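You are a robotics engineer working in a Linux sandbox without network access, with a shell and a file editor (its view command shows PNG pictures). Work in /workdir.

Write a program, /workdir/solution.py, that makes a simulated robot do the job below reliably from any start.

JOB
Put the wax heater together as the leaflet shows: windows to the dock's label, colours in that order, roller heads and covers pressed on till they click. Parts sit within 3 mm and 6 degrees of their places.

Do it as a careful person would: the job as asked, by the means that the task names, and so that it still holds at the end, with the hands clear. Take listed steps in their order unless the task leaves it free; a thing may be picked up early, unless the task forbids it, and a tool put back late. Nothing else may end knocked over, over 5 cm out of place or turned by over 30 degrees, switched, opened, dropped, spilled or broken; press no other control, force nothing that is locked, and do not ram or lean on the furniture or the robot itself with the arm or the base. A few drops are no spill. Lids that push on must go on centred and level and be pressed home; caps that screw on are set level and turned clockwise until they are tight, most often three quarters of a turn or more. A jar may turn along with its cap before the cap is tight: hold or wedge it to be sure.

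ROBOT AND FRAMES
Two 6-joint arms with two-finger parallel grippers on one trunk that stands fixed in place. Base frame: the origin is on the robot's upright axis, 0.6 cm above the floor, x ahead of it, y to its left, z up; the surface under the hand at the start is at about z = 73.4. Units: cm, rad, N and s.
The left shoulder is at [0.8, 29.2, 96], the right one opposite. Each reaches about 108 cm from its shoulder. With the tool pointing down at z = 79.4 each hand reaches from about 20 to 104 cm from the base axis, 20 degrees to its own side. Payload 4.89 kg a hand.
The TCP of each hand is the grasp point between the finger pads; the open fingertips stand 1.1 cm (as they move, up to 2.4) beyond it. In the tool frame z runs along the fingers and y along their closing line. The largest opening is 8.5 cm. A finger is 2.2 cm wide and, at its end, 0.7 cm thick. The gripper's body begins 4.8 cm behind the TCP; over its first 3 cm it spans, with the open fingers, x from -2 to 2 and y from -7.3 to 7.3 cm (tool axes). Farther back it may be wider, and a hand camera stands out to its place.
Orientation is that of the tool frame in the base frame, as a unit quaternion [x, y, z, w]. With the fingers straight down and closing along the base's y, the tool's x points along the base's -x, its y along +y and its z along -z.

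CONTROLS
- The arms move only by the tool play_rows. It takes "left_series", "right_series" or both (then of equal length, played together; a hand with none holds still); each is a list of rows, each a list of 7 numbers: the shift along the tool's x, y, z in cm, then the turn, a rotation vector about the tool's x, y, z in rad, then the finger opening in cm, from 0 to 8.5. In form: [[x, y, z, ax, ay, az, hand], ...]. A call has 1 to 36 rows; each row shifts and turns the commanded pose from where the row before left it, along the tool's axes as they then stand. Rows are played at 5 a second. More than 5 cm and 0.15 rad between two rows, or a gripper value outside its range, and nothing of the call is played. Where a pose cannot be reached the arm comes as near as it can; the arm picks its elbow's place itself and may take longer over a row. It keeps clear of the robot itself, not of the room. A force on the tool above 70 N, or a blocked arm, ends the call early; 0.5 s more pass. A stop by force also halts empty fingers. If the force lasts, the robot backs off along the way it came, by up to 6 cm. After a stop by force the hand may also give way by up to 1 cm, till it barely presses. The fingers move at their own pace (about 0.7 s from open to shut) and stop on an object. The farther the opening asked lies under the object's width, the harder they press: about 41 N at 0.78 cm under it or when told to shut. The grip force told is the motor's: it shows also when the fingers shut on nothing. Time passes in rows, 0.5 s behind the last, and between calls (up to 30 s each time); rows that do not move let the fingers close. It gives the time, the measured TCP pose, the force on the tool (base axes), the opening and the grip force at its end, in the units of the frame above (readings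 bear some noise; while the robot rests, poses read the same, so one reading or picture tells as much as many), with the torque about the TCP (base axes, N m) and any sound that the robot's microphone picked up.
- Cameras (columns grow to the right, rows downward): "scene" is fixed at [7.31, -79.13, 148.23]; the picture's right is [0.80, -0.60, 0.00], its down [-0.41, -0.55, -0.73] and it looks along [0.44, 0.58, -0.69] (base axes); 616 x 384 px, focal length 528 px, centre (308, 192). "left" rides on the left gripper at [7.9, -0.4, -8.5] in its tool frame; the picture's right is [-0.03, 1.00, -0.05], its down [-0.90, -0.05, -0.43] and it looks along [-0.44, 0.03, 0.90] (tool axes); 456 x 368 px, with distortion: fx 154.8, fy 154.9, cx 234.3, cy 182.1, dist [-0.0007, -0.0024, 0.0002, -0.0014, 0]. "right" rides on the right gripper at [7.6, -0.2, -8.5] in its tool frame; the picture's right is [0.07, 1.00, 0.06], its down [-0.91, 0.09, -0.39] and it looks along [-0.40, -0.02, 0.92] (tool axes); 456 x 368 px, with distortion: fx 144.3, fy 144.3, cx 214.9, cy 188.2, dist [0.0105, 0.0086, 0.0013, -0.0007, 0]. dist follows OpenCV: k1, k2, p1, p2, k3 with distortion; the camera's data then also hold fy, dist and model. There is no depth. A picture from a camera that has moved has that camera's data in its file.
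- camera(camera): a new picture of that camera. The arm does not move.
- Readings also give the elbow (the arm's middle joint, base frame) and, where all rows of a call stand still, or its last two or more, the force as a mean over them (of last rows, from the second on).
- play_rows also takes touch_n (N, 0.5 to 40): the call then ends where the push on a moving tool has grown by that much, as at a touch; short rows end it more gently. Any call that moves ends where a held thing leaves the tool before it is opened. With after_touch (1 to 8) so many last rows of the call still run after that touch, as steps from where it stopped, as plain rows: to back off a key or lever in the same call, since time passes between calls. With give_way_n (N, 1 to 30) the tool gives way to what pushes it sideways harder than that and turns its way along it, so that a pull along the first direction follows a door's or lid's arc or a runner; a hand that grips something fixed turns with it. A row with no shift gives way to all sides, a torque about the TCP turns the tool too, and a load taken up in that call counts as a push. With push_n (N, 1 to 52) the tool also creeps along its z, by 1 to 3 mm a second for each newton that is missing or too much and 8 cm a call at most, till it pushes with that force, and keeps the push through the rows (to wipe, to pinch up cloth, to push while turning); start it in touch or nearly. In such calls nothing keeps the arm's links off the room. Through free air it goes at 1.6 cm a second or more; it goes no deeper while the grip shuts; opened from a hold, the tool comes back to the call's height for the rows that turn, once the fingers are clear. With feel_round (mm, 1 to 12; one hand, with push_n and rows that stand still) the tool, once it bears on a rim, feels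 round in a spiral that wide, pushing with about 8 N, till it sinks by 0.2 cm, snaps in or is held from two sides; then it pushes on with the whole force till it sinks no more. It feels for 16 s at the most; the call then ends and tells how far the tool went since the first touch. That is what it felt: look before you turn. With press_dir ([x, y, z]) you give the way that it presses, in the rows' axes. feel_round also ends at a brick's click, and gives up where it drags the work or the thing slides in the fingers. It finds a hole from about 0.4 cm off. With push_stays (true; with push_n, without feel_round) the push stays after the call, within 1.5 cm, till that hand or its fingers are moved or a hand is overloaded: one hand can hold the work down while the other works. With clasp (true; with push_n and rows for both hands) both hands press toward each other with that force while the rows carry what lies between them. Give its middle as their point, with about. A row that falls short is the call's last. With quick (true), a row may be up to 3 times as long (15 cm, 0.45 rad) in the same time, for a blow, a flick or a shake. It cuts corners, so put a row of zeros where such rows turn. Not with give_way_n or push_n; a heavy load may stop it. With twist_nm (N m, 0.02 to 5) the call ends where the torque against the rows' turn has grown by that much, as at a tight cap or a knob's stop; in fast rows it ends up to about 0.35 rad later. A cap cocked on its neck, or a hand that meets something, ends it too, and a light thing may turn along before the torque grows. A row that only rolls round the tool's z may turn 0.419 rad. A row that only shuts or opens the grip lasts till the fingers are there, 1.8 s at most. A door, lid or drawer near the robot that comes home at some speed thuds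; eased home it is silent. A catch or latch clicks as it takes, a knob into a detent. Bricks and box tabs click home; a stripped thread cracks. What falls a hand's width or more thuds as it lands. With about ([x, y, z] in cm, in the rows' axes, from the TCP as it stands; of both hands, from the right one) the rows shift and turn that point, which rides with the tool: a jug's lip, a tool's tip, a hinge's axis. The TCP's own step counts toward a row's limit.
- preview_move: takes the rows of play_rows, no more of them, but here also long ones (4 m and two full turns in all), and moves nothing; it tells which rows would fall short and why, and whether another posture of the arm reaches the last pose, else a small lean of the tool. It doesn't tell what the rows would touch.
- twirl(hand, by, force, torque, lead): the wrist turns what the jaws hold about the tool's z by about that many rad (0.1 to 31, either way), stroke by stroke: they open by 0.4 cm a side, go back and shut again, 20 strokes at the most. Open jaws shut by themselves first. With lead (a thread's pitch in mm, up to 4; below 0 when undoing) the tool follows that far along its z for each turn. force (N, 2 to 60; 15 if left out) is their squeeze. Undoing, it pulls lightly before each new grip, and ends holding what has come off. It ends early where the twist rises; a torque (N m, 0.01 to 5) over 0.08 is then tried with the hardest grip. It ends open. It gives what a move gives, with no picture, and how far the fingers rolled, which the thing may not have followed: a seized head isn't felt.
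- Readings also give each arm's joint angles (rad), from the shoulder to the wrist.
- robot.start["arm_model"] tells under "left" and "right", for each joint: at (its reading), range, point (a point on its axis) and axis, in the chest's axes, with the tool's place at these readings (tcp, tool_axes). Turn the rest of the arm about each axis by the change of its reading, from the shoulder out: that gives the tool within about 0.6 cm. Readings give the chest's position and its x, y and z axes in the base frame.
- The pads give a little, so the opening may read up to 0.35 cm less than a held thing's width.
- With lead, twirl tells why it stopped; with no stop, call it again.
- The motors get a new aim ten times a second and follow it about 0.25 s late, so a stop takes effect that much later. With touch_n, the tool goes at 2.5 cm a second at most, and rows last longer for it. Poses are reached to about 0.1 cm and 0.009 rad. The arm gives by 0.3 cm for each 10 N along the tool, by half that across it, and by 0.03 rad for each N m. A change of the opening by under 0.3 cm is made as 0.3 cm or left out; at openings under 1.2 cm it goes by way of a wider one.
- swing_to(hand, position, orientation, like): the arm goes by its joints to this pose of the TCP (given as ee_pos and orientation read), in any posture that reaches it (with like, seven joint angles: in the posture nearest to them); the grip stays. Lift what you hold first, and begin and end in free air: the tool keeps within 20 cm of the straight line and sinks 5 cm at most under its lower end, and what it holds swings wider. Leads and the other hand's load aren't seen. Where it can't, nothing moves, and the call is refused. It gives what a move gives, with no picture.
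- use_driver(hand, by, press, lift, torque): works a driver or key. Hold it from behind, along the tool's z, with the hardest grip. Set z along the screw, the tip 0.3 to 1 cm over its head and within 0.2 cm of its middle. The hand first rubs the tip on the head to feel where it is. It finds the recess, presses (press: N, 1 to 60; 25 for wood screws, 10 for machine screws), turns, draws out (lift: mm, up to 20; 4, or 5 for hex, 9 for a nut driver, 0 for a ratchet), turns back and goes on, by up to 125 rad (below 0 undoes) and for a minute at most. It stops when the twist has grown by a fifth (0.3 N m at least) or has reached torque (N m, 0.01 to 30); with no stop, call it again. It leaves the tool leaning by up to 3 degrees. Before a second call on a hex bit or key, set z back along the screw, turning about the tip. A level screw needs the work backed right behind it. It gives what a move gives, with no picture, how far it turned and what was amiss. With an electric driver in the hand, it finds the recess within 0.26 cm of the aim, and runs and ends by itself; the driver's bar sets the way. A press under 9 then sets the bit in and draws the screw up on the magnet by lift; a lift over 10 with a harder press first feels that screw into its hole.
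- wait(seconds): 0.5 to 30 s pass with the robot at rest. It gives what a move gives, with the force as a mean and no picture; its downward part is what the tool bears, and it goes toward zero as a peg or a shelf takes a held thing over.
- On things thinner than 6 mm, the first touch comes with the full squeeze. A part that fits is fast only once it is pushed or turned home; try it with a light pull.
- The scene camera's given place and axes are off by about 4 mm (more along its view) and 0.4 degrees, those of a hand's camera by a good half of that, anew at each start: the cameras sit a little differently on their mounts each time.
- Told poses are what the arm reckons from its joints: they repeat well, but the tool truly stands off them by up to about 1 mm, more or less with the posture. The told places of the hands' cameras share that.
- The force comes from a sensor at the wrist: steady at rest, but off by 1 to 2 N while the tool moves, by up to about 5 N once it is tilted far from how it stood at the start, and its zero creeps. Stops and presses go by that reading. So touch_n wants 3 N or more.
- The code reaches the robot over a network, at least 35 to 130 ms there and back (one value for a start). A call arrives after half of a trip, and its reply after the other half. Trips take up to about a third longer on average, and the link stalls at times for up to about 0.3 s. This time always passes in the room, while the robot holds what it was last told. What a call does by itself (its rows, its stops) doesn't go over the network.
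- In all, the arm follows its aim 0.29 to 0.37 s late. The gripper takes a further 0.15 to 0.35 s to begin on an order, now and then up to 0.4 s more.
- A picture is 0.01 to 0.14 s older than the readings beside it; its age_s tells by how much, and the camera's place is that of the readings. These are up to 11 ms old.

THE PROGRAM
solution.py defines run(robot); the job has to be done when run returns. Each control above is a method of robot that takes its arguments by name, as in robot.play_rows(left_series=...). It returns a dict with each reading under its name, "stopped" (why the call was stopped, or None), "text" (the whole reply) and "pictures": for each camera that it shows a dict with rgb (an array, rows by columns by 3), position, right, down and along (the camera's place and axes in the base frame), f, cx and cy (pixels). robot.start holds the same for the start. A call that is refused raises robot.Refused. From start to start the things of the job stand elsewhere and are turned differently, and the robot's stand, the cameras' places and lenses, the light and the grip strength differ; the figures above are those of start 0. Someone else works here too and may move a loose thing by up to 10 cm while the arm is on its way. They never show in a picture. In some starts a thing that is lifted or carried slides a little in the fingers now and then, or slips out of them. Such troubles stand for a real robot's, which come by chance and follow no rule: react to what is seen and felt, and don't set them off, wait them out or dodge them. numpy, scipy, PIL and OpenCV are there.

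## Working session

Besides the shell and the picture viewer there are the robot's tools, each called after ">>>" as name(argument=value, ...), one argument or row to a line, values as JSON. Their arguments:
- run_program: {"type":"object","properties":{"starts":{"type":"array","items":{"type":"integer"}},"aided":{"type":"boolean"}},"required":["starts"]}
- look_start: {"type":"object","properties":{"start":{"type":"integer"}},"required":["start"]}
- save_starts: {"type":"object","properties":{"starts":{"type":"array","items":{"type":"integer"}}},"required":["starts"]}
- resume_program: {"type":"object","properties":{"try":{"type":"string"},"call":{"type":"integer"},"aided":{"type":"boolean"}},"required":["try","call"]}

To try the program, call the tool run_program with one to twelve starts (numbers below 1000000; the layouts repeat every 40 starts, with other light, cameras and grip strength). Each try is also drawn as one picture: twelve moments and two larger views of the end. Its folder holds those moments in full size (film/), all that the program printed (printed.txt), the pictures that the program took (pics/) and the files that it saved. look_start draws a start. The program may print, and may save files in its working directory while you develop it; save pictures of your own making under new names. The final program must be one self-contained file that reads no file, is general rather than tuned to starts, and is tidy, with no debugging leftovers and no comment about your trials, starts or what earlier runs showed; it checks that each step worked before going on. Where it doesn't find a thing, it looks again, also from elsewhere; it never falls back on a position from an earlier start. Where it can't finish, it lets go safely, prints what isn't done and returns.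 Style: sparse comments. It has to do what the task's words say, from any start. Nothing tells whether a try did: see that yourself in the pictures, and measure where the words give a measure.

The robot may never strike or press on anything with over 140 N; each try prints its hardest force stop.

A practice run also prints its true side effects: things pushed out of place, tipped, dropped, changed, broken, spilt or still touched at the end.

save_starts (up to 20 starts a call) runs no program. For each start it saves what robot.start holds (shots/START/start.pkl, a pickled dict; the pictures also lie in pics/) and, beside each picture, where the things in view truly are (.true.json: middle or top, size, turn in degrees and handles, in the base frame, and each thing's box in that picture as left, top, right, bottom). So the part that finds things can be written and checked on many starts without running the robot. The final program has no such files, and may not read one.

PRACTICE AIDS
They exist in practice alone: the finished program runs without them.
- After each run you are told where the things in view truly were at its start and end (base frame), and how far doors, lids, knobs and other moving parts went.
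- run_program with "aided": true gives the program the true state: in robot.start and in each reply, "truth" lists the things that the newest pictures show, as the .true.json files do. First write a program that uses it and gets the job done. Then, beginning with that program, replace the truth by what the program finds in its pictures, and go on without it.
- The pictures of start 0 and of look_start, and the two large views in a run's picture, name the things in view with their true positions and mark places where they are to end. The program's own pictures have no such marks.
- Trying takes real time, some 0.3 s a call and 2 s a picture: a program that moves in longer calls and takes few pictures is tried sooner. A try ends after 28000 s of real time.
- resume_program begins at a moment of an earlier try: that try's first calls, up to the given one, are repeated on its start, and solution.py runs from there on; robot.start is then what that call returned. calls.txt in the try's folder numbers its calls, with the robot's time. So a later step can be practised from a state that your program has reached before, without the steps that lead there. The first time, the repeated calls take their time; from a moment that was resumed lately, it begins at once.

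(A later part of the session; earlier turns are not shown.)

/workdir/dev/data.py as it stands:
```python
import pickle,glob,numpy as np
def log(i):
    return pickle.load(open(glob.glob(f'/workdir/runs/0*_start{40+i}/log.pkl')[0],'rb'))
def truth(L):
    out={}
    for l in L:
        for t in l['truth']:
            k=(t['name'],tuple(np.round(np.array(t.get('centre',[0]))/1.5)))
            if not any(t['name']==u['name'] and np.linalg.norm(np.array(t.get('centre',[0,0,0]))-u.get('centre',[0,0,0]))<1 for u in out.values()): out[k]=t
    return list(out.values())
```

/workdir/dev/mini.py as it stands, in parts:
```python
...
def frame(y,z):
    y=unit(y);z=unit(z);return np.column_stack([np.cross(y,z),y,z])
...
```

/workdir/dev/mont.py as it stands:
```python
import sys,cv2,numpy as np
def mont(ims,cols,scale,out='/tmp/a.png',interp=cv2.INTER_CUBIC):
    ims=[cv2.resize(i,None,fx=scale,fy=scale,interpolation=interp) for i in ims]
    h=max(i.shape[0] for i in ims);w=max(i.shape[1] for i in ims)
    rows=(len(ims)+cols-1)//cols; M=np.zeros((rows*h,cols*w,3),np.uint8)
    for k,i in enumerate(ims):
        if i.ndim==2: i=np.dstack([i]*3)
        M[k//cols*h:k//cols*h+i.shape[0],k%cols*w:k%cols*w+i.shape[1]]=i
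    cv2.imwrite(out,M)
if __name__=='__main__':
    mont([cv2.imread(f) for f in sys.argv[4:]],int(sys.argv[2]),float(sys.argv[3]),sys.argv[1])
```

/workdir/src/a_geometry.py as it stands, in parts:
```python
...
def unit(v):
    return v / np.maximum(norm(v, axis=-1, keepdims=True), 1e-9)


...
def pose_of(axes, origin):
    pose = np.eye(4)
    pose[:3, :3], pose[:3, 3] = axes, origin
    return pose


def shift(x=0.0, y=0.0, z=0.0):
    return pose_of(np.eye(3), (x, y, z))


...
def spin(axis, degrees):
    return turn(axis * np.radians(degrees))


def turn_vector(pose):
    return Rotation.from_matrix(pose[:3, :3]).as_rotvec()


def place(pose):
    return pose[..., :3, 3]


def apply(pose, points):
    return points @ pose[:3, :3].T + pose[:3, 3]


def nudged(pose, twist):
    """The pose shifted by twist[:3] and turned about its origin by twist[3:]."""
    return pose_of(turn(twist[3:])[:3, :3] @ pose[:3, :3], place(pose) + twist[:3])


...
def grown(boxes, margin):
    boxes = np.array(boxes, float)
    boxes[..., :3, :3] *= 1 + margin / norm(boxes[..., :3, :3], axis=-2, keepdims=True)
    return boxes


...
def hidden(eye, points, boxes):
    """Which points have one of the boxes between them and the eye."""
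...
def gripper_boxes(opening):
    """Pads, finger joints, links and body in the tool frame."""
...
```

View /tmp/m.png

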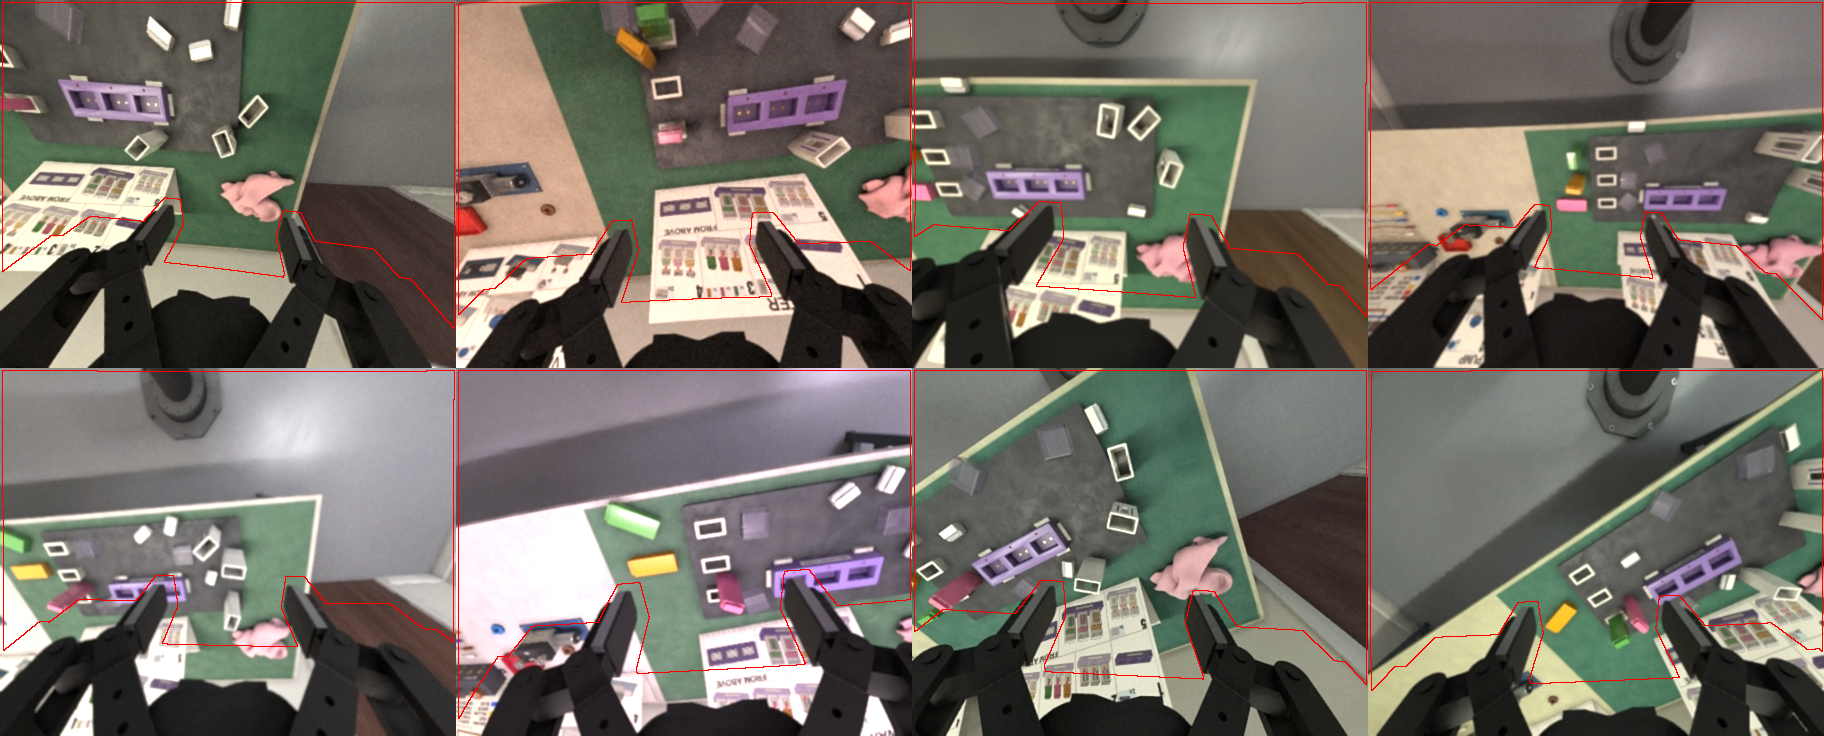

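```bash
cd /workdir && cat > src/c_views.py <<'E'


# ---------------------------------------------------------------- pictures

def sample(image, pixels):
    """The image at an array of pixel positions."""
    flat = pixels.reshape(-1, 2).astype(np.float32)
    padded = np.resize(flat, (len(flat) // 512 + 1, 512, 2))
    values = cv2.remap(image, padded, None, cv2.INTER_LINEAR, borderMode=cv2.BORDER_REPLICATE)
    return values.reshape(-1, *image.shape[2:])[:len(flat)].reshape(pixels.shape[:-1] + image.shape[2:])


def grid(xs, ys, z, step):
    x, y = np.meshgrid(np.arange(*xs, step), np.arange(*ys, step))
    return np.dstack([x, y, np.full_like(x, z)]).astype(np.float32)


class Camera:
    """A hand camera: its lens, the error of its mount and how it renders board and mat."""
    FIELD = 2.4

    def __init__(self, picture):
        self.focal = np.array([picture['f'], picture.get('fy', picture['f'])])
        self.centre = np.array([picture['cx'], picture['cy']])
        self.dist = np.array(picture.get('dist', np.zeros(5)), float)
        self.mount = np.zeros(6)
        self.board = self.mat = None

    def project(self, points):
        depth = np.maximum(points[..., 2], 0.1)
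        x, y = np.clip(points[..., 0] / depth, -4, 4), np.clip(points[..., 1] / depth, -4, 4)
        k1, k2, p1, p2, k3 = self.dist
        r = np.minimum(x * x + y * y, self.FIELD)
        radial = 1 + r * (k1 + r * (k2 + r * k3))
        bent = [x * radial + 2 * p1 * x * y + p2 * (r + 2 * x * x),
                y * radial + 2 * p2 * x * y + p1 * (r + 2 * y * y)]
        return np.stack(bent, -1) * self.focal + self.centre

    def clear_of(self, boxes, shape):
        """Mask of the pixels that look past boxes given in the camera's frame."""
        pixels = grid((1.5, shape[1]), (1.5, shape[0]), 0, 4)[..., :2]
        flat = ((pixels - self.centre) / self.focal).reshape(-1, 1, 2)
        rays = cv2.undistortPoints(flat, np.eye(3), self.dist).reshape(pixels.shape)
        far = 30 * np.dstack([rays, np.ones(rays.shape[:2])])
        clear = ~hidden(np.zeros(3), far, boxes) & (dot(rays, rays) < self.FIELD)
        mask = cv2.resize(clear.astype(np.float32), shape[::-1])
        return np.pad(mask[3:-3, 3:-3] > 0.5, 3).astype(np.uint8)


class View:
    def __init__(self, camera, picture, tool, opening):
        self.camera, self.tool, self.raw = camera, tool, np.asarray(picture['rgb'], np.uint8)
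        axes = np.column_stack([picture[key] for key in ('right', 'down', 'along')])
        self.told = pose_of(axes, picture['position'])
        gripper = inv(self.pose) @ tool @ grown(gripper_boxes(opening), 0.2)
        self.clear = camera.clear_of(gripper, self.raw.shape[:2])
        self.maps = {}

    @property
    def pose(self):
        return self.told @ nudged(np.eye(4), self.camera.mount)

    @property
    def eye(self):
        return apply(self.told, self.camera.mount[:3])

    @property
    def rgb(self):
        return cv2.GaussianBlur(self.raw.astype(np.float32), (0, 0), 0.6) + 1

    def project(self, points):
        return self.camera.project(apply(inv(self.pose), points))

    def sees(self, points, boxes=()):
        return (sample(self.clear, self.project(points)) > 0) & ~hidden(self.eye, points, boxes)

    def map(self, feature):
        if feature not in self.maps:
            self.maps[feature] = feature(self).astype(np.float32)
        return self.maps[feature]

    def values(self, image, points, boxes=()):
        """The image where these points appear; NaN where they are out of sight."""
        pixels = self.project(points)
        values = sample(image, pixels)
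        values[(sample(self.clear, pixels) == 0) | hidden(self.eye, points, boxes)] = np.nan
        return values
E
cat > src/d_edges.py <<'E'


# ---------------------------------------------------------------- fitting shapes to edges

def edge_matches(shape, pose, view, boxes, reach):
    """Look for the shape's edges within `reach` cm of where the pose puts them.

    Gives, for each piece of edge in sight: its point, the pixels it moves across
    itself for each cm, how far off it was found, its contrast and its index.
    """
    eye = view.eye
    corner = apply(pose, shape.corner)
    along, first, second = (v @ pose[:3, :3].T for v in (shape.along, shape.first, shape.second))
    sight = unit(eye - corner)
    facing, turned = dot(sight, first), dot(sight, second)
    outline = (facing > 0) != (turned > 0)
    lit = first[:, 2] - second[:, 2]
    crease = (np.minimum(facing, turned) > 0.05) & (abs(lit) > 0.5)
    use = np.where(shape.mark, facing > 0.25, outline | crease)
    inward = np.where((shape.mark | np.where(outline, facing > 0, lit > 0))[:, None], -second, -first)
    across = unit(np.cross(along, sight))
    across *= np.sign(dot(across, inward))[:, None]
    bulge = np.where(outline[:, None], -across, unit(first + second))
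    point = corner + shape.radius[:, None] * (bulge - first - second)
    index = np.nonzero(use)[0]
    index = index[view.sees(corner[index] + 0.2 * sight[index], [*boxes, *pose @ shape.core])]
    point, along, across = point[index], along[index], across[index]

    line = view.project(point[:, None] + np.linspace(-0.4, 0.4, 7)[:, None] * along[:, None])
    slope = (view.project(point[:, None] + 0.01 * np.eye(3)) - line[:, 3:4]) / 0.01
    run = line[:, -1] - line[:, 0]
    normal = unit(run[:, ::-1] * (1, -1))
    normal *= np.sign(dot(dot(slope, normal[:, None]), across))[:, None]
    slope = dot(slope, normal[:, None])
    width = np.clip(reach * norm(slope, axis=1), 1.0, 12)
    most = np.ceil(width.max(initial=1)) + 2
    steps = np.arange(-most, most + 0.1, 0.5)
    strip = line[:, None] + steps[:, None, None] * normal[:, None, None]
    profile = sample(view.map(shape.feature), strip).mean(2)
    rise = np.maximum(profile[:, 4:] - profile[:, :-4], 0) / shape.contrast
    left, peak, right = rise[:, :-2], rise[:, 1:-1], rise[:, 2:]
    offset = steps[3:-3] + np.clip(0.25 * (right - left) / (2 * peak - left - right + 1e-6), -0.5, 0.5)
    strength = np.tanh(peak) * (peak >= left) * (peak > right)
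    best = np.arange(len(point)), (strength * np.exp(-(offset / width[:, None]) ** 2)).argmax(1)
    size = np.minimum(norm(run, axis=1) / 6, 1)
    return point, slope, offset[best], strength[best], size, index


def solve(rows, offsets, weights, spread, prior, scale):
    """Robust least squares with a Gaussian prior of this spread around `prior`."""
    step = np.zeros(len(spread))
    stiff = 0.25 / np.square(spread)
    for _ in range(4):
        weight = weights / (1 + ((offsets - rows @ step) / scale) ** 2) ** 2
        step = np.linalg.solve((rows.T * weight) @ rows + np.diag(stiff),
                               rows.T @ (weight * offsets) + stiff * prior)
    return step


def twist_rows(points, slopes, centre):
    return np.hstack([slopes, np.cross(points - centre, slopes)])


def calibrate(dock, views):
    """Fit the dock's pose and the mounts of the cameras together; gives the pose."""
    cameras = list(dict.fromkeys(view.camera for view in views))
    spread = [2, 2, 2, 1e-5, 1e-5, 0.1] + [0.1, 0.1, 0.1, 0.002, 0.002, 0.002] * len(cameras)
    for reach in (1.0, 1.0, 0.6, 0.4, 0.25, 0.2, 0.15):
        found = []
        for view in views:
            points, slopes, offsets, strength, size, _ = edge_matches(DOCK, dock, view, (), reach)
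            rows = np.zeros((len(points), len(spread)))
            rows[:, :6] = twist_rows(points, slopes, place(dock))
            at = 6 + 6 * cameras.index(view.camera)
            rows[:, at:at + 6] = -twist_rows(points, slopes, view.eye) @ np.kron(np.eye(2), view.told[:3, :3])
            found.append((rows, offsets, strength * size))
        prior = np.concatenate([np.zeros(6)] + [-camera.mount for camera in cameras])
        step = solve(*map(np.concatenate, zip(*found)), spread, prior, 6 * reach)
        dock = nudged(dock, step[:6])
        for camera, change in zip(cameras, step[6:].reshape(-1, 6)):
            camera.mount += change
    return dock
E
cat > src/b_shapes.py <<'E'


# ---------------------------------------------------------------- what things look like

def purple(view):
    logs = np.log(view.rgb)
    chroma = logs - logs[..., 1:2]
    grey = (np.ptp(logs, axis=2) < 0.3) & (view.clear > 0)
    red, _, blue = np.moveaxis(chroma - np.median(chroma[grey], 0), 2, 0)
    return (blue > 0.25) & (blue > red) & (red > 0.05)


def dock_glow(view):
    return view.rgb @ np.float32([0, -0.7, 1])


class Shape:
    """Pieces of edge, each with the normals of the faces that meet there.

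    `feature` turns a view into an image in which the thing is bright. A mark
    (the rim of a hole or of a print) shows only on its first face.
    """

    def __init__(self, feature, contrast, solids, marks=(), piece=1.5):
        self.feature, self.contrast = feature, contrast
        self.core = np.array([grown(solid, -0.1 - 0.3 * max(radii)) for solid, radii in solids])
        edges = []
        for solid, radii in solids:
            for k, one, two in itertools.product(range(3), (-1, 1), (-1, 1)):
                run, a, b = (solid[:3, (k + i) % 3] for i in range(3))
                edges.append((place(solid) + one * a + two * b, run, one * a, two * b, radii[k], False))
        for patch, normal in marks:
            for run, out in itertools.permutations(v for v in patch[:3, :3].T if v.any()):
                edges += [(place(patch) + side * out, run, normal, -side * out, 0, True) for side in (-1, 1)]
        pieces = []
        for middle, run, first, second, radius, mark in edges:
            length = 2 * norm(run) - 0.5
            count = round(length / piece + 0.25)
            pieces += [(middle + unit(run) * length * ((i + 0.5) / count - 0.5), unit(run) * length / count,
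                        unit(first), unit(second), radius, mark) for i in range(count)]
        self.corner, self.along, self.first, self.second, self.radius, self.mark = map(np.array, zip(*pieces))


SLOTS = (-7.6, 0.0, 7.6)
DOCK = Shape(dock_glow, 12, [(box((23.6, 7.6, 3.6), (0, 0, 1.8)), (0.1, 0.1, 0.6))],
             [(box((5.8, 3.6, 0), (x, 0, 3.6)), Z) for x in SLOTS])
E
cat > src/e_search.py <<'E'


# ---------------------------------------------------------------- searching

def rectangles(image, size, step, count, ring=0.75):
    """The best places for a bright rectangle: (score, row, column, degrees) of each."""
    half = np.ceil((norm(size) / 2 + 2 * ring) / step) * step
    cells = grid((-half, half + step / 2), (-half, half + step / 2), 0, step)
    angles = np.arange(0, 90 if size[0] == size[1] else 180, 5 if max(size) > 8 else 10)
    scores = []
    for angle in angles:
        beyond = (abs(apply(spin(Z, -angle), cells)[..., :2]) - np.array(size) / 2).max(2)
        inside = np.clip(0.5 - beyond / step, 0, 1)
        around = np.clip(0.5 - (beyond - ring) / step, 0, 1) - inside
        scores.append(cv2.filter2D(image, -1, inside / inside.sum() - around / around.sum()))
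    best = np.max(scores, 0)
    peaks = np.argwhere((best == cv2.dilate(best, np.ones((9, 9)))) & (best > 0.1))
    return sorted(((best[r, c], r, c, angles[np.argmax([s[r, c] for s in scores])]) for r, c in peaks),
                  reverse=True)[:count]


def spot_dock(views):
    """Rough pose of the dock, label toward the robot, or None."""
    found = []
    for top in np.arange(76.5, 81.6, 1.0):
        plane = grid((20, 110), (-45, 45), top, 0.5)
        layers = np.array([view.values(view.map(purple), plane) for view in views])
        image = np.nansum(layers, 0) / (np.isfinite(layers).sum(0) + 0.2)
        found += [(score, angle, *plane[r, c])
                  for score, r, c, angle in rectangles(image, (23.6, 7.6), 0.5, 1, ring=2.5)]
    if not found or max(found)[0] < 0.35:
        return None
    _, angle, x, y, top = max(found)
    return shift(x, y, top - 3.6) @ spin(Z, angle - 180)
E
cat > dev/lib.py <<'E'
import glob,sys,time,warnings
sys.path.insert(0,'/workdir/dev')
for f in sorted(glob.glob('/workdir/src/*.py')): exec(compile(open(f).read(),f,'exec'))
from data import *
from mont import mont
np.set_printoptions(precision=2,suppress=True,linewidth=170)
def tool_of(st,h): return pose_of(Rotation.from_quat(st[h+'_orientation']).as_matrix(),st[h+'_ee_pos'])
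def views_of(L):
    C={};V=[]
    for l in L:
        h=l['cam']
        if h=='scene':continue
        if h not in C:C[h]=Camera(l['pic'])
        V.append(View(C[h],l['pic'],tool_of(l['state'],h),l['state'][h+'_opening']));V[-1].tag=l['tag']
    return V
TR=pickle.load(open('/workdir/data/truth40.pkl','rb'))
def true_dock(i):
    d=[t for t in TR[i] if t['name']=='heater dock'][0];return shift(*d['centre'])@spin(Z,d['yaw'])@shift(z=-1.8)
def diff(A,B):
    E=inv(A)@B;return np.r_[place(E),np.degrees(turn_vector(E))]
E
cat > /tmp/t.py <<'E'
exec(open('/workdir/dev/lib.py').read())
out={};E=[]
for i in range(40):
    V=views_of(log(i));t=time.time();d0=spot_dock(V[:2])
    if d0 is None: print(i,'none');continue
    d=calibrate(d0,V);C=list(dict.fromkeys(v.camera for v in V));out[i]=(d,[c.mount for c in C]);e=diff(true_dock(i),d)[[0,1,2,5]];E.append(e)
    print(i,diff(true_dock(i),d0)[[0,1,2,5]],e,*[c.mount*[1,1,1,57,57,57] for c in C],round(time.time()-t,1))
print(np.mean(E,0),np.std(E,0));pickle.dump(out,open('data/cal40.pkl','wb'))
E
python3 /tmp/t.py
```

```text
0 [-0.21 -0.29  0.   -2.  ] [ 0.04 -0.   -0.01  0.27] [ 0.2   0.04  0.01 -0.18 -0.    0.1 ] [-0.   -0.02 -0.03 -0.02  0.11  0.12] 0.7
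1 [-1.39 -0.81  0.7  -0.  ] [-0.09 -0.03 -0.03  0.12] [ 0.3  -0.01 -0.04 -0.1   0.09  0.16] [-0.12  0.09  0.5  -0.12 -0.18  0.08] 0.7
2 [-0.19 -0.3  -0.2   1.  ] [-0.01 -0.06 -0.11  0.04] [-0.04  0.25  0.08 -0.01  0.13  0.03] [ 0.03  0.18  0.22 -0.3   0.03 -0.06] 0.7
3 [ 0.15 -0.17  0.5  -0.  ] [ 0.01 -0.04 -0.09  0.15] [ 0.1  -0.1  -0.1   0.31  0.02  0.13] [ 0.16  0.16 -0.1  -0.18  0.05 -0.03] 0.7
4 [ 0.29 -0.31  0.4  -1.  ] [-0.05 -0.06 -0.03 -0.11] [ 0.13  0.23  0.24 -0.15  0.16  0.03] [-0.03 -0.01  0.03 -0.07  0.06  0.09] 0.7
5 [ 0.45 -0.21 -0.3  -3.  ] [0.02 0.03 0.04 0.33] [ 0.3   0.19  0.28 -0.01  0.11 -0.12] [-0.12  0.03 -0.16  0.07  0.19  0.16] 0.7
6 [-0.3   0.11 -1.4  -1.  ] [ 0.07  0.02 -0.06  0.27] [-0.1   0.05 -0.19  0.02  0.23 -0.14] [-0.07  0.32 -0.44 -0.05  0.11 -0.07] 0.7
7 [-0.03 -0.3  -0.3   0.  ] [ 0.01  0.06 -0.05 -0.22] [ 0.23  0.33 -0.13  0.02 -0.16 -0.05] [ 0.03  0.09 -0.02  0.02 -0.    0.25] 0.7
8 [-0.18 -0.22  0.8   1.  ] [ 0.04 -0.    0.08  0.42] [ 0.1   0.1   0.17 -0.03  0.06 -0.21] [ 0.18 -0.21  0.34  0.01 -0.21 -0.05] 0.7
9 [-0.3  -0.02  0.1  -1.  ] [-0.05  0.02 -0.02  0.46] [ 0.13  0.15 -0.06 -0.09  0.11 -0.06] [-0.27 -0.17  0.1  -0.05  0.08 -0.11] 0.7
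10 [-1.02 -2.24  1.4  -3.  ] [-0.1  -0.08 -0.04  0.38] [ 0.02 -0.16 -0.34 -0.04 -0.06 -0.32] [ 0.09  0.27  0.01 -0.19  0.23  0.12] 0.7
11 [ 0.11 -0.19  0.   -1.  ] [-0.03 -0.    0.    0.55] [ 0.    0.2   0.08 -0.08 -0.09  0.47] [-0.06  0.05 -0.05 -0.07  0.15  0.23] 0.7
12 [-0.52 -0.15 -0.5  -1.  ] [ 0.01 -0.05 -0.02 -0.24] [-0.    0.1  -0.02  0.05 -0.29 -0.19] [-0.03  0.14  0.37 -0.17  0.13  0.06] 0.7
13 [ 0.3  -0.02  0.    2.  ] [-0.07 -0.05 -0.07  0.16] [ 0.15 -0.03 -0.29 -0.03 -0.07 -0.01] [ 0.28 -0.05 -0.39  0.03 -0.01 -0.04] 0.7
14 [ 0.22 -0.18 -0.3   0.  ] [ 0.01  0.   -0.05 -0.34] [ 0.22 -0.07 -0.11 -0.   -0.06 -0.31] [ 0.23  0.01  0.03 -0.17  0.22  0.  ] 0.7
15 [ 0.1  -0.01  0.    3.  ] [0.08 0.   0.05 0.38] [ 0.07  0.14  0.31 -0.01 -0.06  0.14] [-0.15 -0.14 -0.04 -0.23  0.19  0.3 ] 0.7
16 [-0.3   0.03 -0.3   5.  ] [-0.02  0.01 -0.08 -0.43] [-0.08 -0.17 -0.17  0.27 -0.06  0.26] [ 0.01  0.15 -0.14 -0.23  0.11  0.09] 0.7
17 [ 0.02 -0.2   0.1   0.  ] [ 0.01 -0.02 -0.01  0.01] [ 0.35  0.13 -0.34  0.23 -0.07  0.07] [ 0.11  0.28  0.17 -0.12  0.    0.11] 0.7
18 [ 0.14  0.03 -1.2  -3.  ] [ 0.01  0.02 -0.05  0.16] [ 0.05  0.19 -0.43 -0.18  0.03 -0.12] [ 0.11  0.07  0.01 -0.32  0.37  0.34] 0.7
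19 [ 0.21 -0.46  0.3   3.  ] [ 0.02  0.    0.03 -0.21] [-0.06  0.18  0.11 -0.12 -0.03  0.23] [ 0.16  0.12  0.39 -0.14  0.13 -0.06] 0.7
20 [ 0.31  0.07 -0.5   0.  ] [ 0.01  0.01 -0.03  0.24] [ 0.21 -0.07 -0.01  0.22 -0.01 -0.05] [ 0.04  0.17  0.07 -0.2  -0.03  0.24] 0.7
21 [ 0.67 -0.45 -0.3  -4.  ] [ 0.07 -0.01 -0.09  0.21] [ 0.24  0.03  0.14  0.13  0.15 -0.02] [ 0.14  0.12  0.09 -0.05  0.41 -0.1 ] 0.7
22 [ 0.61 -0.06  0.4  -1.  ] [ 0.07  0.01 -0.03 -0.46] [0.38 0.13 0.08 0.09 0.2  0.08] [ 0.24  0.23  0.57  0.11  0.22 -0.15] 0.7
23 [ 0.  -0.6  0.   0. ] [ 0.04 -0.07 -0.06 -0.48] [ 0.18  0.09 -0.18 -0.12  0.05  0.09] [ 0.21  0.28  0.35 -0.28  0.02  0.13] 0.7
24 [0.1 0.  0.5 2. ] [-0.06 -0.01  0.    0.18] [ 0.2   0.13  0.16 -0.1   0.08  0.12] [ 0.15  0.01  0.31 -0.03  0.13 -0.28] 0.7
25 [-0.26 -0.43 -0.7  -1.  ] [ 0.05 -0.05 -0.04  0.37] [ 0.33  0.1  -0.48 -0.2   0.17  0.09] [ 0.04  0.19  0.04 -0.2  -0.07  0.27] 0.6
26 [-0.28 -0.15 -0.3  -1.  ] [-0.03  0.02 -0.09 -0.14] [ 0.15  0.26  0.04 -0.01 -0.05 -0.15] [ 0.06 -0.07  0.14  0.06 -0.11  0.1 ] 0.7
27 [ 0.12 -0.08 -0.4   1.  ] [ 0.03  0.   -0.09  0.44] [-0.06  0.14 -0.2  -0.01 -0.16  0.15] [-0.08  0.01 -0.3  -0.02  0.07  0.03] 0.7
28 [ 0.29 -0.22 -0.2   1.  ] [-0.02 -0.08 -0.16  0.01] [ 0.29  0.19 -0.05 -0.16 -0.2   0.18] [ 0.03  0.17 -0.48 -0.09  0.15 -0.2 ] 0.7
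29 [ 0.11 -0.9   0.5  -2.  ] [ 0.05 -0.09 -0.04 -0.24] [-0.05  0.23  0.18 -0.1   0.2  -0.25] [-0.1   0.25  0.52  0.   -0.11 -0.16] 0.7
30 [-0.44 -0.09 -0.3  -0.  ] [ 0.01  0.01 -0.01 -0.22] [-0.12  0.21 -0.13  0.01 -0.03  0.02] [ 0.24  0.23  0.78  0.01 -0.09 -0.24] 0.7
31 [ 0.17 -0.32  0.   -1.  ] [-0.01 -0.06 -0.08  0.2 ] [ 0.19  0.07 -0.22 -0.11 -0.02  0.06] [ 0.06 -0.18 -0.02 -0.05 -0.01  0.12] 0.7
32 [ 0.03 -1.12  0.2  -4.  ] [ 0.01 -0.07 -0.06 -0.51] [ 0.18  0.29  0.17 -0.17  0.08 -0.01] [ 0.14  0.26  0.31 -0.   -0.03  0.06] 0.7
33 [-0.82 -0.21  0.1  -1.  ] [ 0.04 -0.   -0.03 -0.24] [ 0.09  0.13 -0.18 -0.08 -0.01 -0.22] [-0.09 -0.15  0.05  0.06  0.28 -0.1 ] 0.7
34 [ 0.62 -0.11 -0.4  -2.  ] [ 0.1  -0.02 -0.05  0.12] [ 0.17  0.27  0.14 -0.14  0.1   0.15] [ 0.   -0.12 -0.07 -0.01  0.02 -0.01] 0.7
35 [ 0.36  0.22 -0.6   1.  ] [ 0.04 -0.01  0.03  0.33] [-0.12  0.26  0.13  0.06  0.17 -0.04] [ 0.15 -0.16 -0.31  0.21  0.27 -0.16] 0.7
36 [ 0.5  -0.41  0.    2.  ] [ 0.11 -0.11 -0.11 -0.24] [-0.01  0.18 -0.2  -0.36  0.33  0.3 ] [ 0.31 -0.01 -0.29 -0.17 -0.06  0.02] 0.7
37 [ 0.34 -0.53 -0.1   4.  ] [0.01 0.1  0.09 0.13] [-0.13  0.12  0.09 -0.07 -0.03 -0.21] [ 0.17  0.21  0.01 -0.19  0.17  0.06] 0.7
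38 [ 0.17 -0.38 -0.6  -0.  ] [-0.06  0.01 -0.06  0.01] [ 0.22  0.33 -0.31 -0.34 -0.12  0.07] [ 0.07  0.12  0.27 -0.08  0.15  0.06] 0.7
39 [-0.19 -0.41 -0.3   2.  ] [ 0.01  0.05 -0.06  0.11] [-0.01  0.25  0.6   0.07  0.09  0.23] [-0.05  0.33 -0.22  0.04  0.02 -0.11] 0.7
[ 0.01 -0.01 -0.04  0.05] [0.05 0.04 0.05 0.29]
```

```bash
cd /workdir && sed -i "s/self.centre = np.array(\[picture\['cx'\], picture\['cy'\]\])/self.centre = np.array([picture['cx'], picture['cy']]) - 0.5/" src/c_views.py && sed -i "s/\[0.1, 0.1, 0.1, 0.002, 0.002, 0.002\]/[0.07, 0.07, 0.15, 0.002, 0.002, 0.002]/" src/d_edges.py && python3 /tmp/t.py | tail -1 && cat >> dev/lib.py <<'E'
CAL=pickle.load(open('/workdir/data/cal40.pkl','rb'))
def load(i):
    V=views_of(log(i))
    for c,m in zip(dict.fromkeys(v.camera for v in V),CAL[i][1]): c.mount=m.copy()
    return V,CAL[i][0]
def true_pose(t):
    P=shift(*t['centre'])@spin(Z,t['yaw'])@spin(X,t['tilt'])
    return P
warnings.simplefilter('ignore')
E
cat > /tmp/t2.py <<'E'
exec(open('/workdir/dev/lib.py').read())
A={z:[] for z in(0,2.2,3.6,-1.2)};P={'roller':[],'dust':[]}
for i in range(40):
    V,d=load(i)
    for z in A:
      if i<14 or z==-1.2:
        g=apply(d,grid((-35,35),(-25,15),z,.1) if z!=-1.2 else grid((-60,60),(-35,25),z,.33));A[z].append(np.nanmedian([v.values(v.rgb,g) for v in V],0))
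    for t in TR[i]:
        for k,h,w in(('roller',1.15,3.2),('dust',1.7,4)):
            if k in t['name'] and t['tilt']>45:
                T=true_pose(t);g=apply(T@spin(X,-90),grid((-w,w),(-w,w),h,w/45));W=sorted([v for v in V if v.sees(g[::30,::30]).all()],key=lambda v:norm(v.eye-place(T)))[:5]
                P[k].append(np.nanmean([v.values(v.rgb,g) for v in W],0)[::-1,:,::-1])
cv2.imwrite('/tmp/m.png',np.vstack([np.hstack([np.nanmedian(A[z],0)[::-1,:,::-1]*1.3 for z in zz]) for zz in((0,2.2),(3.6,3.6))]))
mont([np.nan_to_num(a[::-1,:,::-1]).astype('u1') for a in A[-1.2]],5,1,'/tmp/m3.png')
mont([np.nan_to_num(a).clip(0,255).astype('u1') for a in P['roller'][:60]]+[np.nan_to_num(a*110/np.nanmedian(a)).clip(0,255).astype('u1') for a in P['dust'][:100]],20,1,'/tmp/m2.png')
E
python3 /tmp/t2.py
```

```text
[ 0.   -0.01 -0.04  0.06] [0.05 0.04 0.05 0.29][ WARN:0@65.514] global loadsave.cpp:1063 imwrite_ Unsupported depth image for selected encoder is fallbacked to CV_8U.
```

View /tmp/m.png

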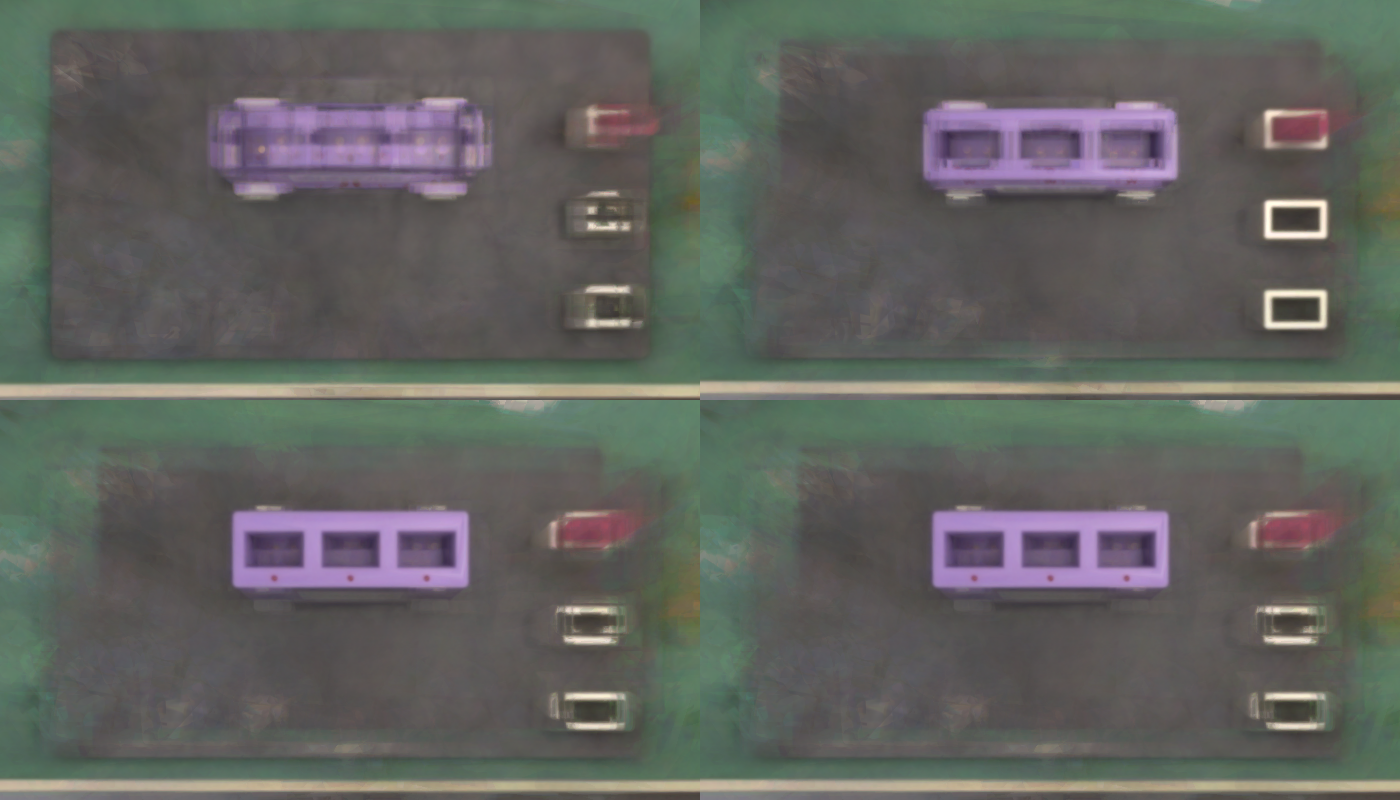

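View /tmp/m2.png

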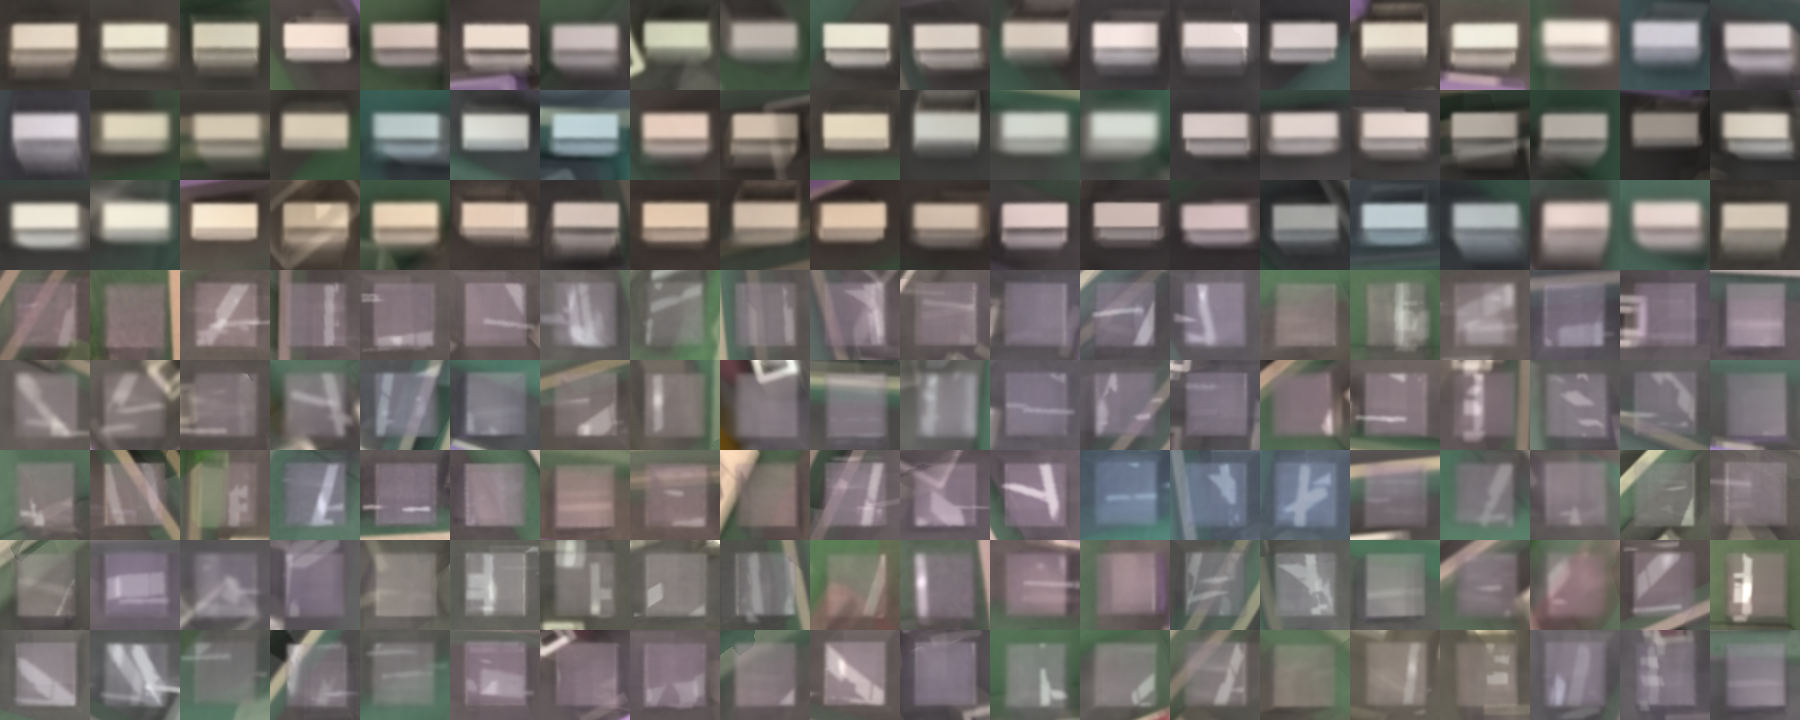

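View /tmp/m3.png

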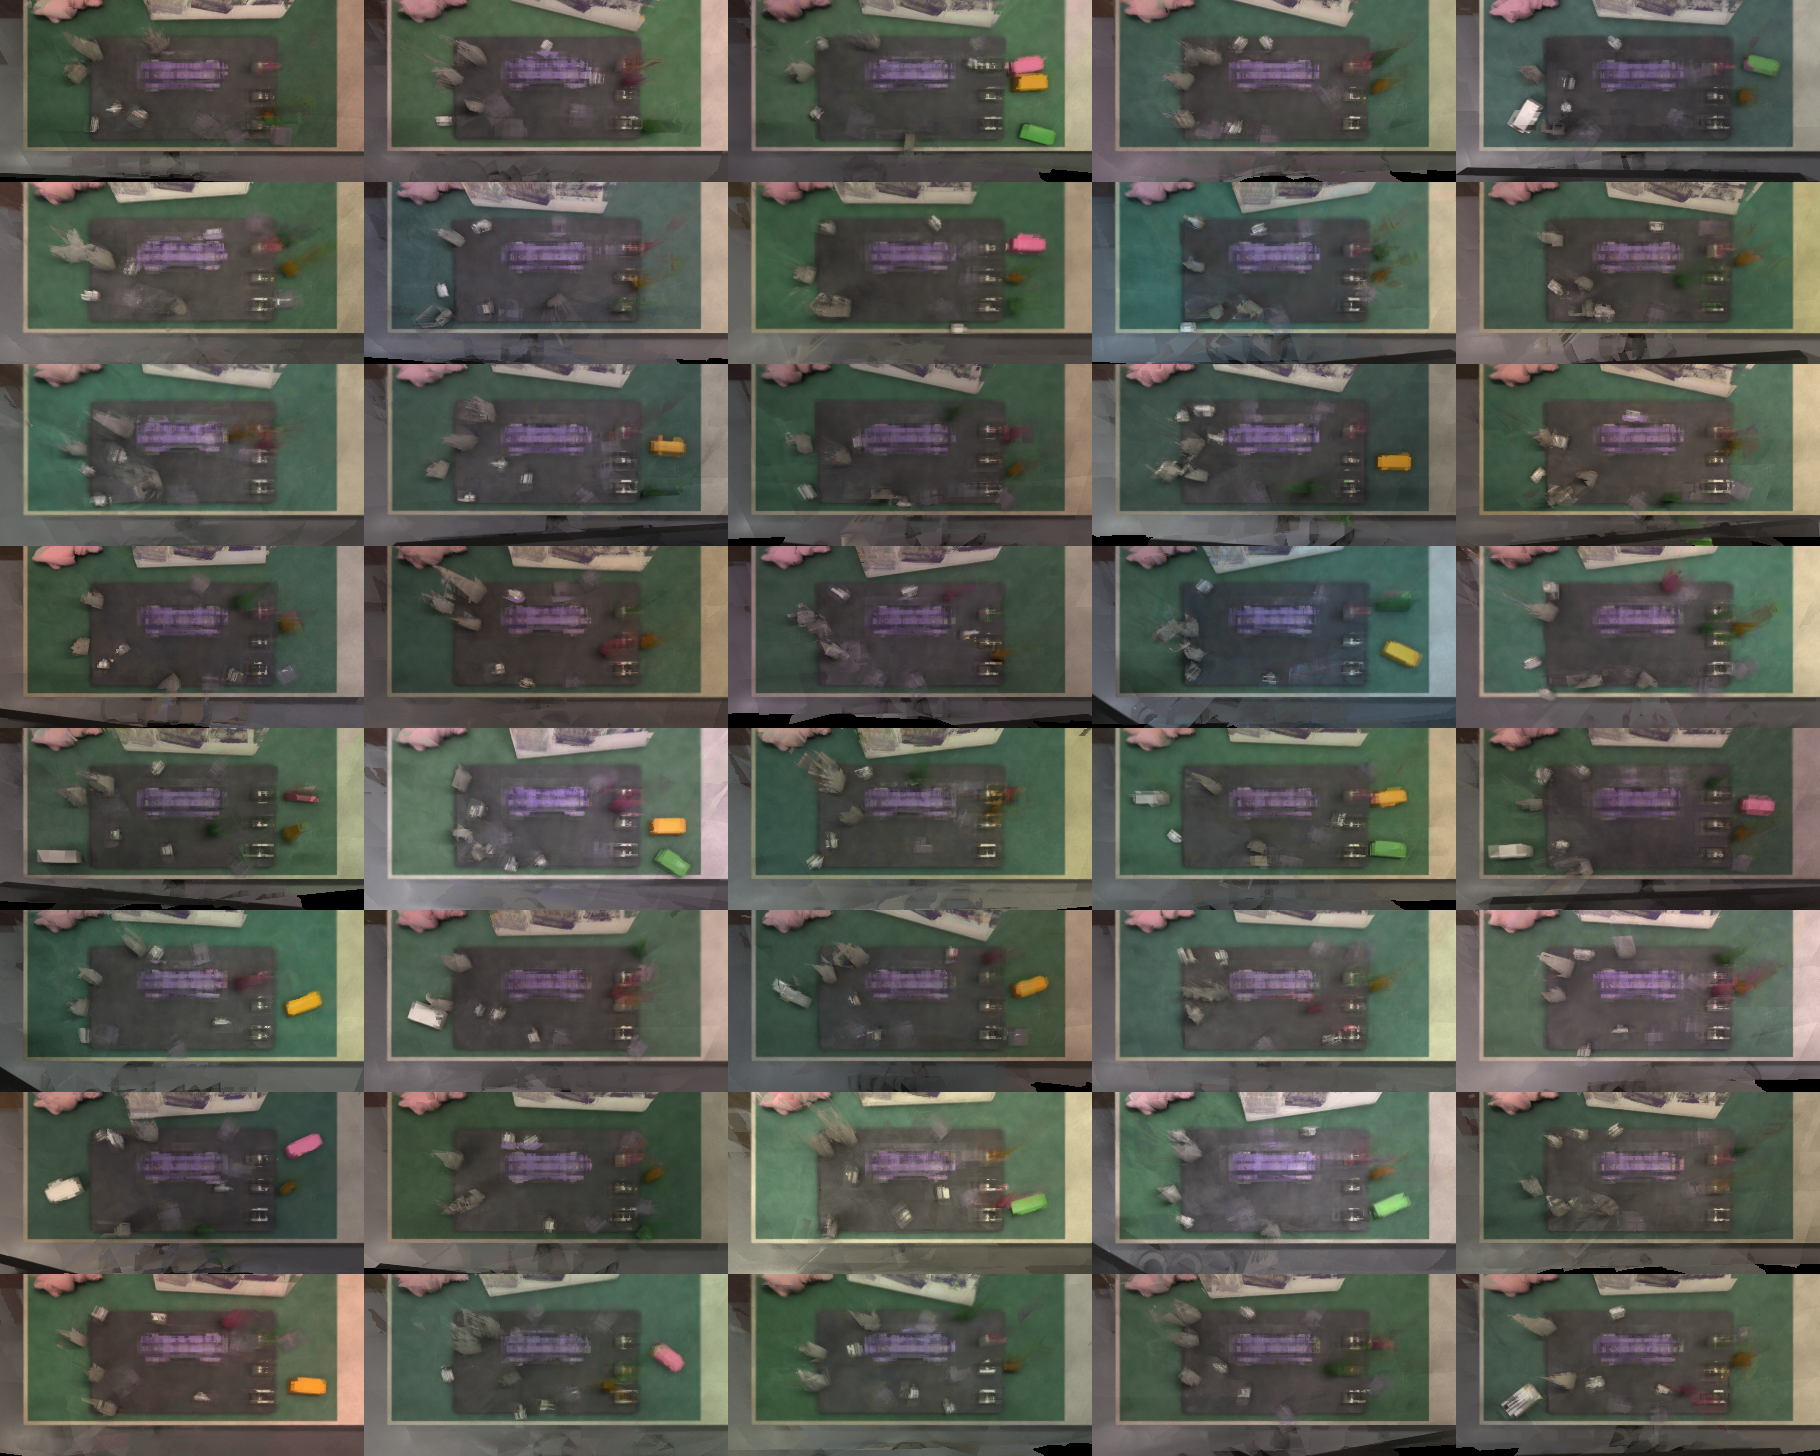

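```bash
cd /workdir && cat >> src/e_search.py <<'E'


def learn_colours(dock, views):
    """Note how each camera renders the board and the mat."""
    board = apply(dock, grid((-28, 28), (-20, 10), 0, 1.0))
    mat = apply(dock, np.vstack([grid(xs, (-20, 15), TABLE, 1.0) for xs in ((-48, -33), (33, 48))]))
    for camera in {view.camera for view in views}:
        camera.board, camera.mat = (
            np.nanmedian(np.vstack([view.values(view.rgb, points[norm(points - view.eye, axis=2) < 50])
                                    for view in views if view.camera is camera]), 0)
            for points in (board, mat))
E
sed -i 's/^SLOTS = /TABLE = -1.2\nSLOTS = /' src/b_shapes.py; sed -i 's/    return V,CAL\[i\]\[0\]/    learn_colours(CAL[i][0],V);return V,CAL[i][0]/' dev/lib.py
cat > /tmp/t2.py <<'E'
exec(open('/workdir/dev/lib.py').read())
from collections import defaultdict
S=defaultdict(list);F=defaultdict(list)
for i in range(40):
    V,d=load(i);B=[true_pose(t)@box(t['size']) for t in TR[i] if t['name'] in('cartridge heater','heater dock','roller head') or 'wax cart' in t['name']]
    for v in V:
        n=v.rgb/v.camera.board
        S['mat'].append(v.camera.mat/v.camera.board);S['board'].append(v.camera.board)
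        for t in TR[i]:
            if 'size' not in t or t['name'] in('towel','black job board','wax heater leaflet','pump head','torn diaphragm'):continue
            T=true_pose(t);h=np.array(t['size'])/2;k=t['name'].split()[0]
            if norm(v.eye-place(T))>42:continue
            O=[b for b in B if norm(place(b)-place(T))>.1]
            if k=='dust':
                c=place(T);e=apply(inv(d),v.eye);q=apply(inv(d),c);q=q+(q-e)*q[2]/(e[2]-q[2])
                S[k+('B' if abs(q[0])<29 and -20<q[1]<11 else 'M' if abs(q[0])>31 and q[1]>-22 else 'X')].append(v.values(n,c[None],O)[0])
            elif k=='heater': S['dock'].append(v.values(n,apply(d,np.array([[3.8,0,3.6]])),O)[0])
            else:
                if k=='roller' or t['tilt']==0:
                  for a in range(3):
                    for s in(-1,1):
                        N=s*T[:3,a];c=place(T)+N*h[a]
                        if unit(v.eye-c)@N>.4:
                            if not(k=='cartridge' and (a==2 or (a,s)==(1,-1))): S[k+('top' if N[2]>.5 else 'side')].append(v.values(n,(c-(.6*T[:3,2] if k=='roller' and a<2 else 0))[None],O)[0])
                            g=grid((-3.5,3.5),(-6.5,6.5),0,1/30);u,w=[j for j in range(3) if j!=a]
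                            if unit(v.eye-c)@N>.5 and norm(v.eye-c)<36:
                                im=v.values(n,c+g[...,:1]*T[:3,u]+g[...,1:2]*T[:3,w]);key=(k if k in('roller','cartridge') else 'wax',a,s)
                                if len(F[key])<60:F[key].append(im.astype('f2'))
for k,a in sorted(S.items()):
    a=np.array(a);a=a[np.isfinite(a[:,0])];c=a/a[:,1:2];print(k,len(a),'G',np.percentile(a[:,1],[3,15,50,97]),'r/g',np.percentile(c[:,0],[3,50,97]),'b/g',np.percentile(c[:,2],[3,15,50,97]))
print(sorted(F))
ims=[]
for k in sorted(F):
    im=(np.nan_to_num(np.nanmean(np.array(F[k],'f4'),0))*(80 if k[0]!='wax' else 110))[::-1,:,::-1].clip(0,255).astype('u1').copy();im[15::30,15::30]=(0,0,255);im[15::30,16::30]=(0,0,255);ims.append(im)
mont(ims,8,1,'/tmp/m.png')
E
python3 /tmp/t2.py
```

```text
board 800 G [53.04 58.61 66.59 90.35] r/g [0.95 1.06 1.17] b/g [0.89 0.92 0.98 1.11]
cartridgeside 483 G [1.24 1.41 1.68 2.34] r/g [0.95 1.01 1.04] b/g [0.89 0.9  0.93 0.98]
dock 460 G [1.25 1.51 1.72 2.27] r/g [1.06 1.13 1.2 ] b/g [1.2  1.24 1.33 1.46]
dustB 752 G [1.12 1.21 1.36 2.89] r/g [0.97 1.02 1.05] b/g [1.   1.03 1.05 1.08]
dustM 43 G [1.26 1.39 1.55 2.72] r/g [0.93 0.98 1.02] b/g [0.98 1.01 1.04 1.07]
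dustX 121 G [1.13 1.22 1.42 1.85] r/g [0.95 1.01 1.07] b/g [1.   1.02 1.04 1.09]
greenside 193 G [0.77 0.92 1.07 1.4 ] r/g [0.52 0.59 0.77] b/g [0.42 0.45 0.51 0.67]
greentop 139 G [1.67 2.06 2.41 3.37] r/g [0.57 0.64 0.87] b/g [0.48 0.5  0.56 0.85]
mat 800 G [1.1  1.19 1.33 1.66] r/g [0.65 0.73 0.79] b/g [0.75 0.78 0.83 0.92]
pinkside 283 G [0.64 0.71 0.83 1.06] r/g [1.62 1.84 2.1 ] b/g [1.06 1.12 1.24 1.4 ]
pinktop 155 G [1.33 1.54 1.83 2.79] r/g [1.2  1.67 1.92] b/g [1.04 1.11 1.2  1.35]
rollerside 605 G [0.67 0.89 1.16 1.76] r/g [0.96 1.01 1.05] b/g [0.89 0.91 0.93 1.  ]
rollertop 874 G [2.28 2.68 3.13 3.75] r/g [0.92 0.99 1.02] b/g [0.92 0.93 0.94 0.99]
yellowside 123 G [0.76 0.91 1.11 1.4 ] r/g [1.24 1.37 1.51] b/g [0.09 0.16 0.29 0.52]
yellowtop 112 G [1.69 1.96 2.4  2.87] r/g [1.12 1.31 1.43] b/g [0.18 0.26 0.37 0.65]
[('cartridge', 0, -1), ('cartridge', 0, 1), ('cartridge', 1, -1), ('cartridge', 1, 1), ('cartridge', 2, 1), ('roller', 0, -1), ('roller', 0, 1), ('roller', 1, 1), ('roller', 2, -1), ('roller', 2, 1), ('wax', 0, -1), ('wax', 0, 1), ('wax', 1, -1), ('wax', 1, 1), ('wax', 2, 1)]
```

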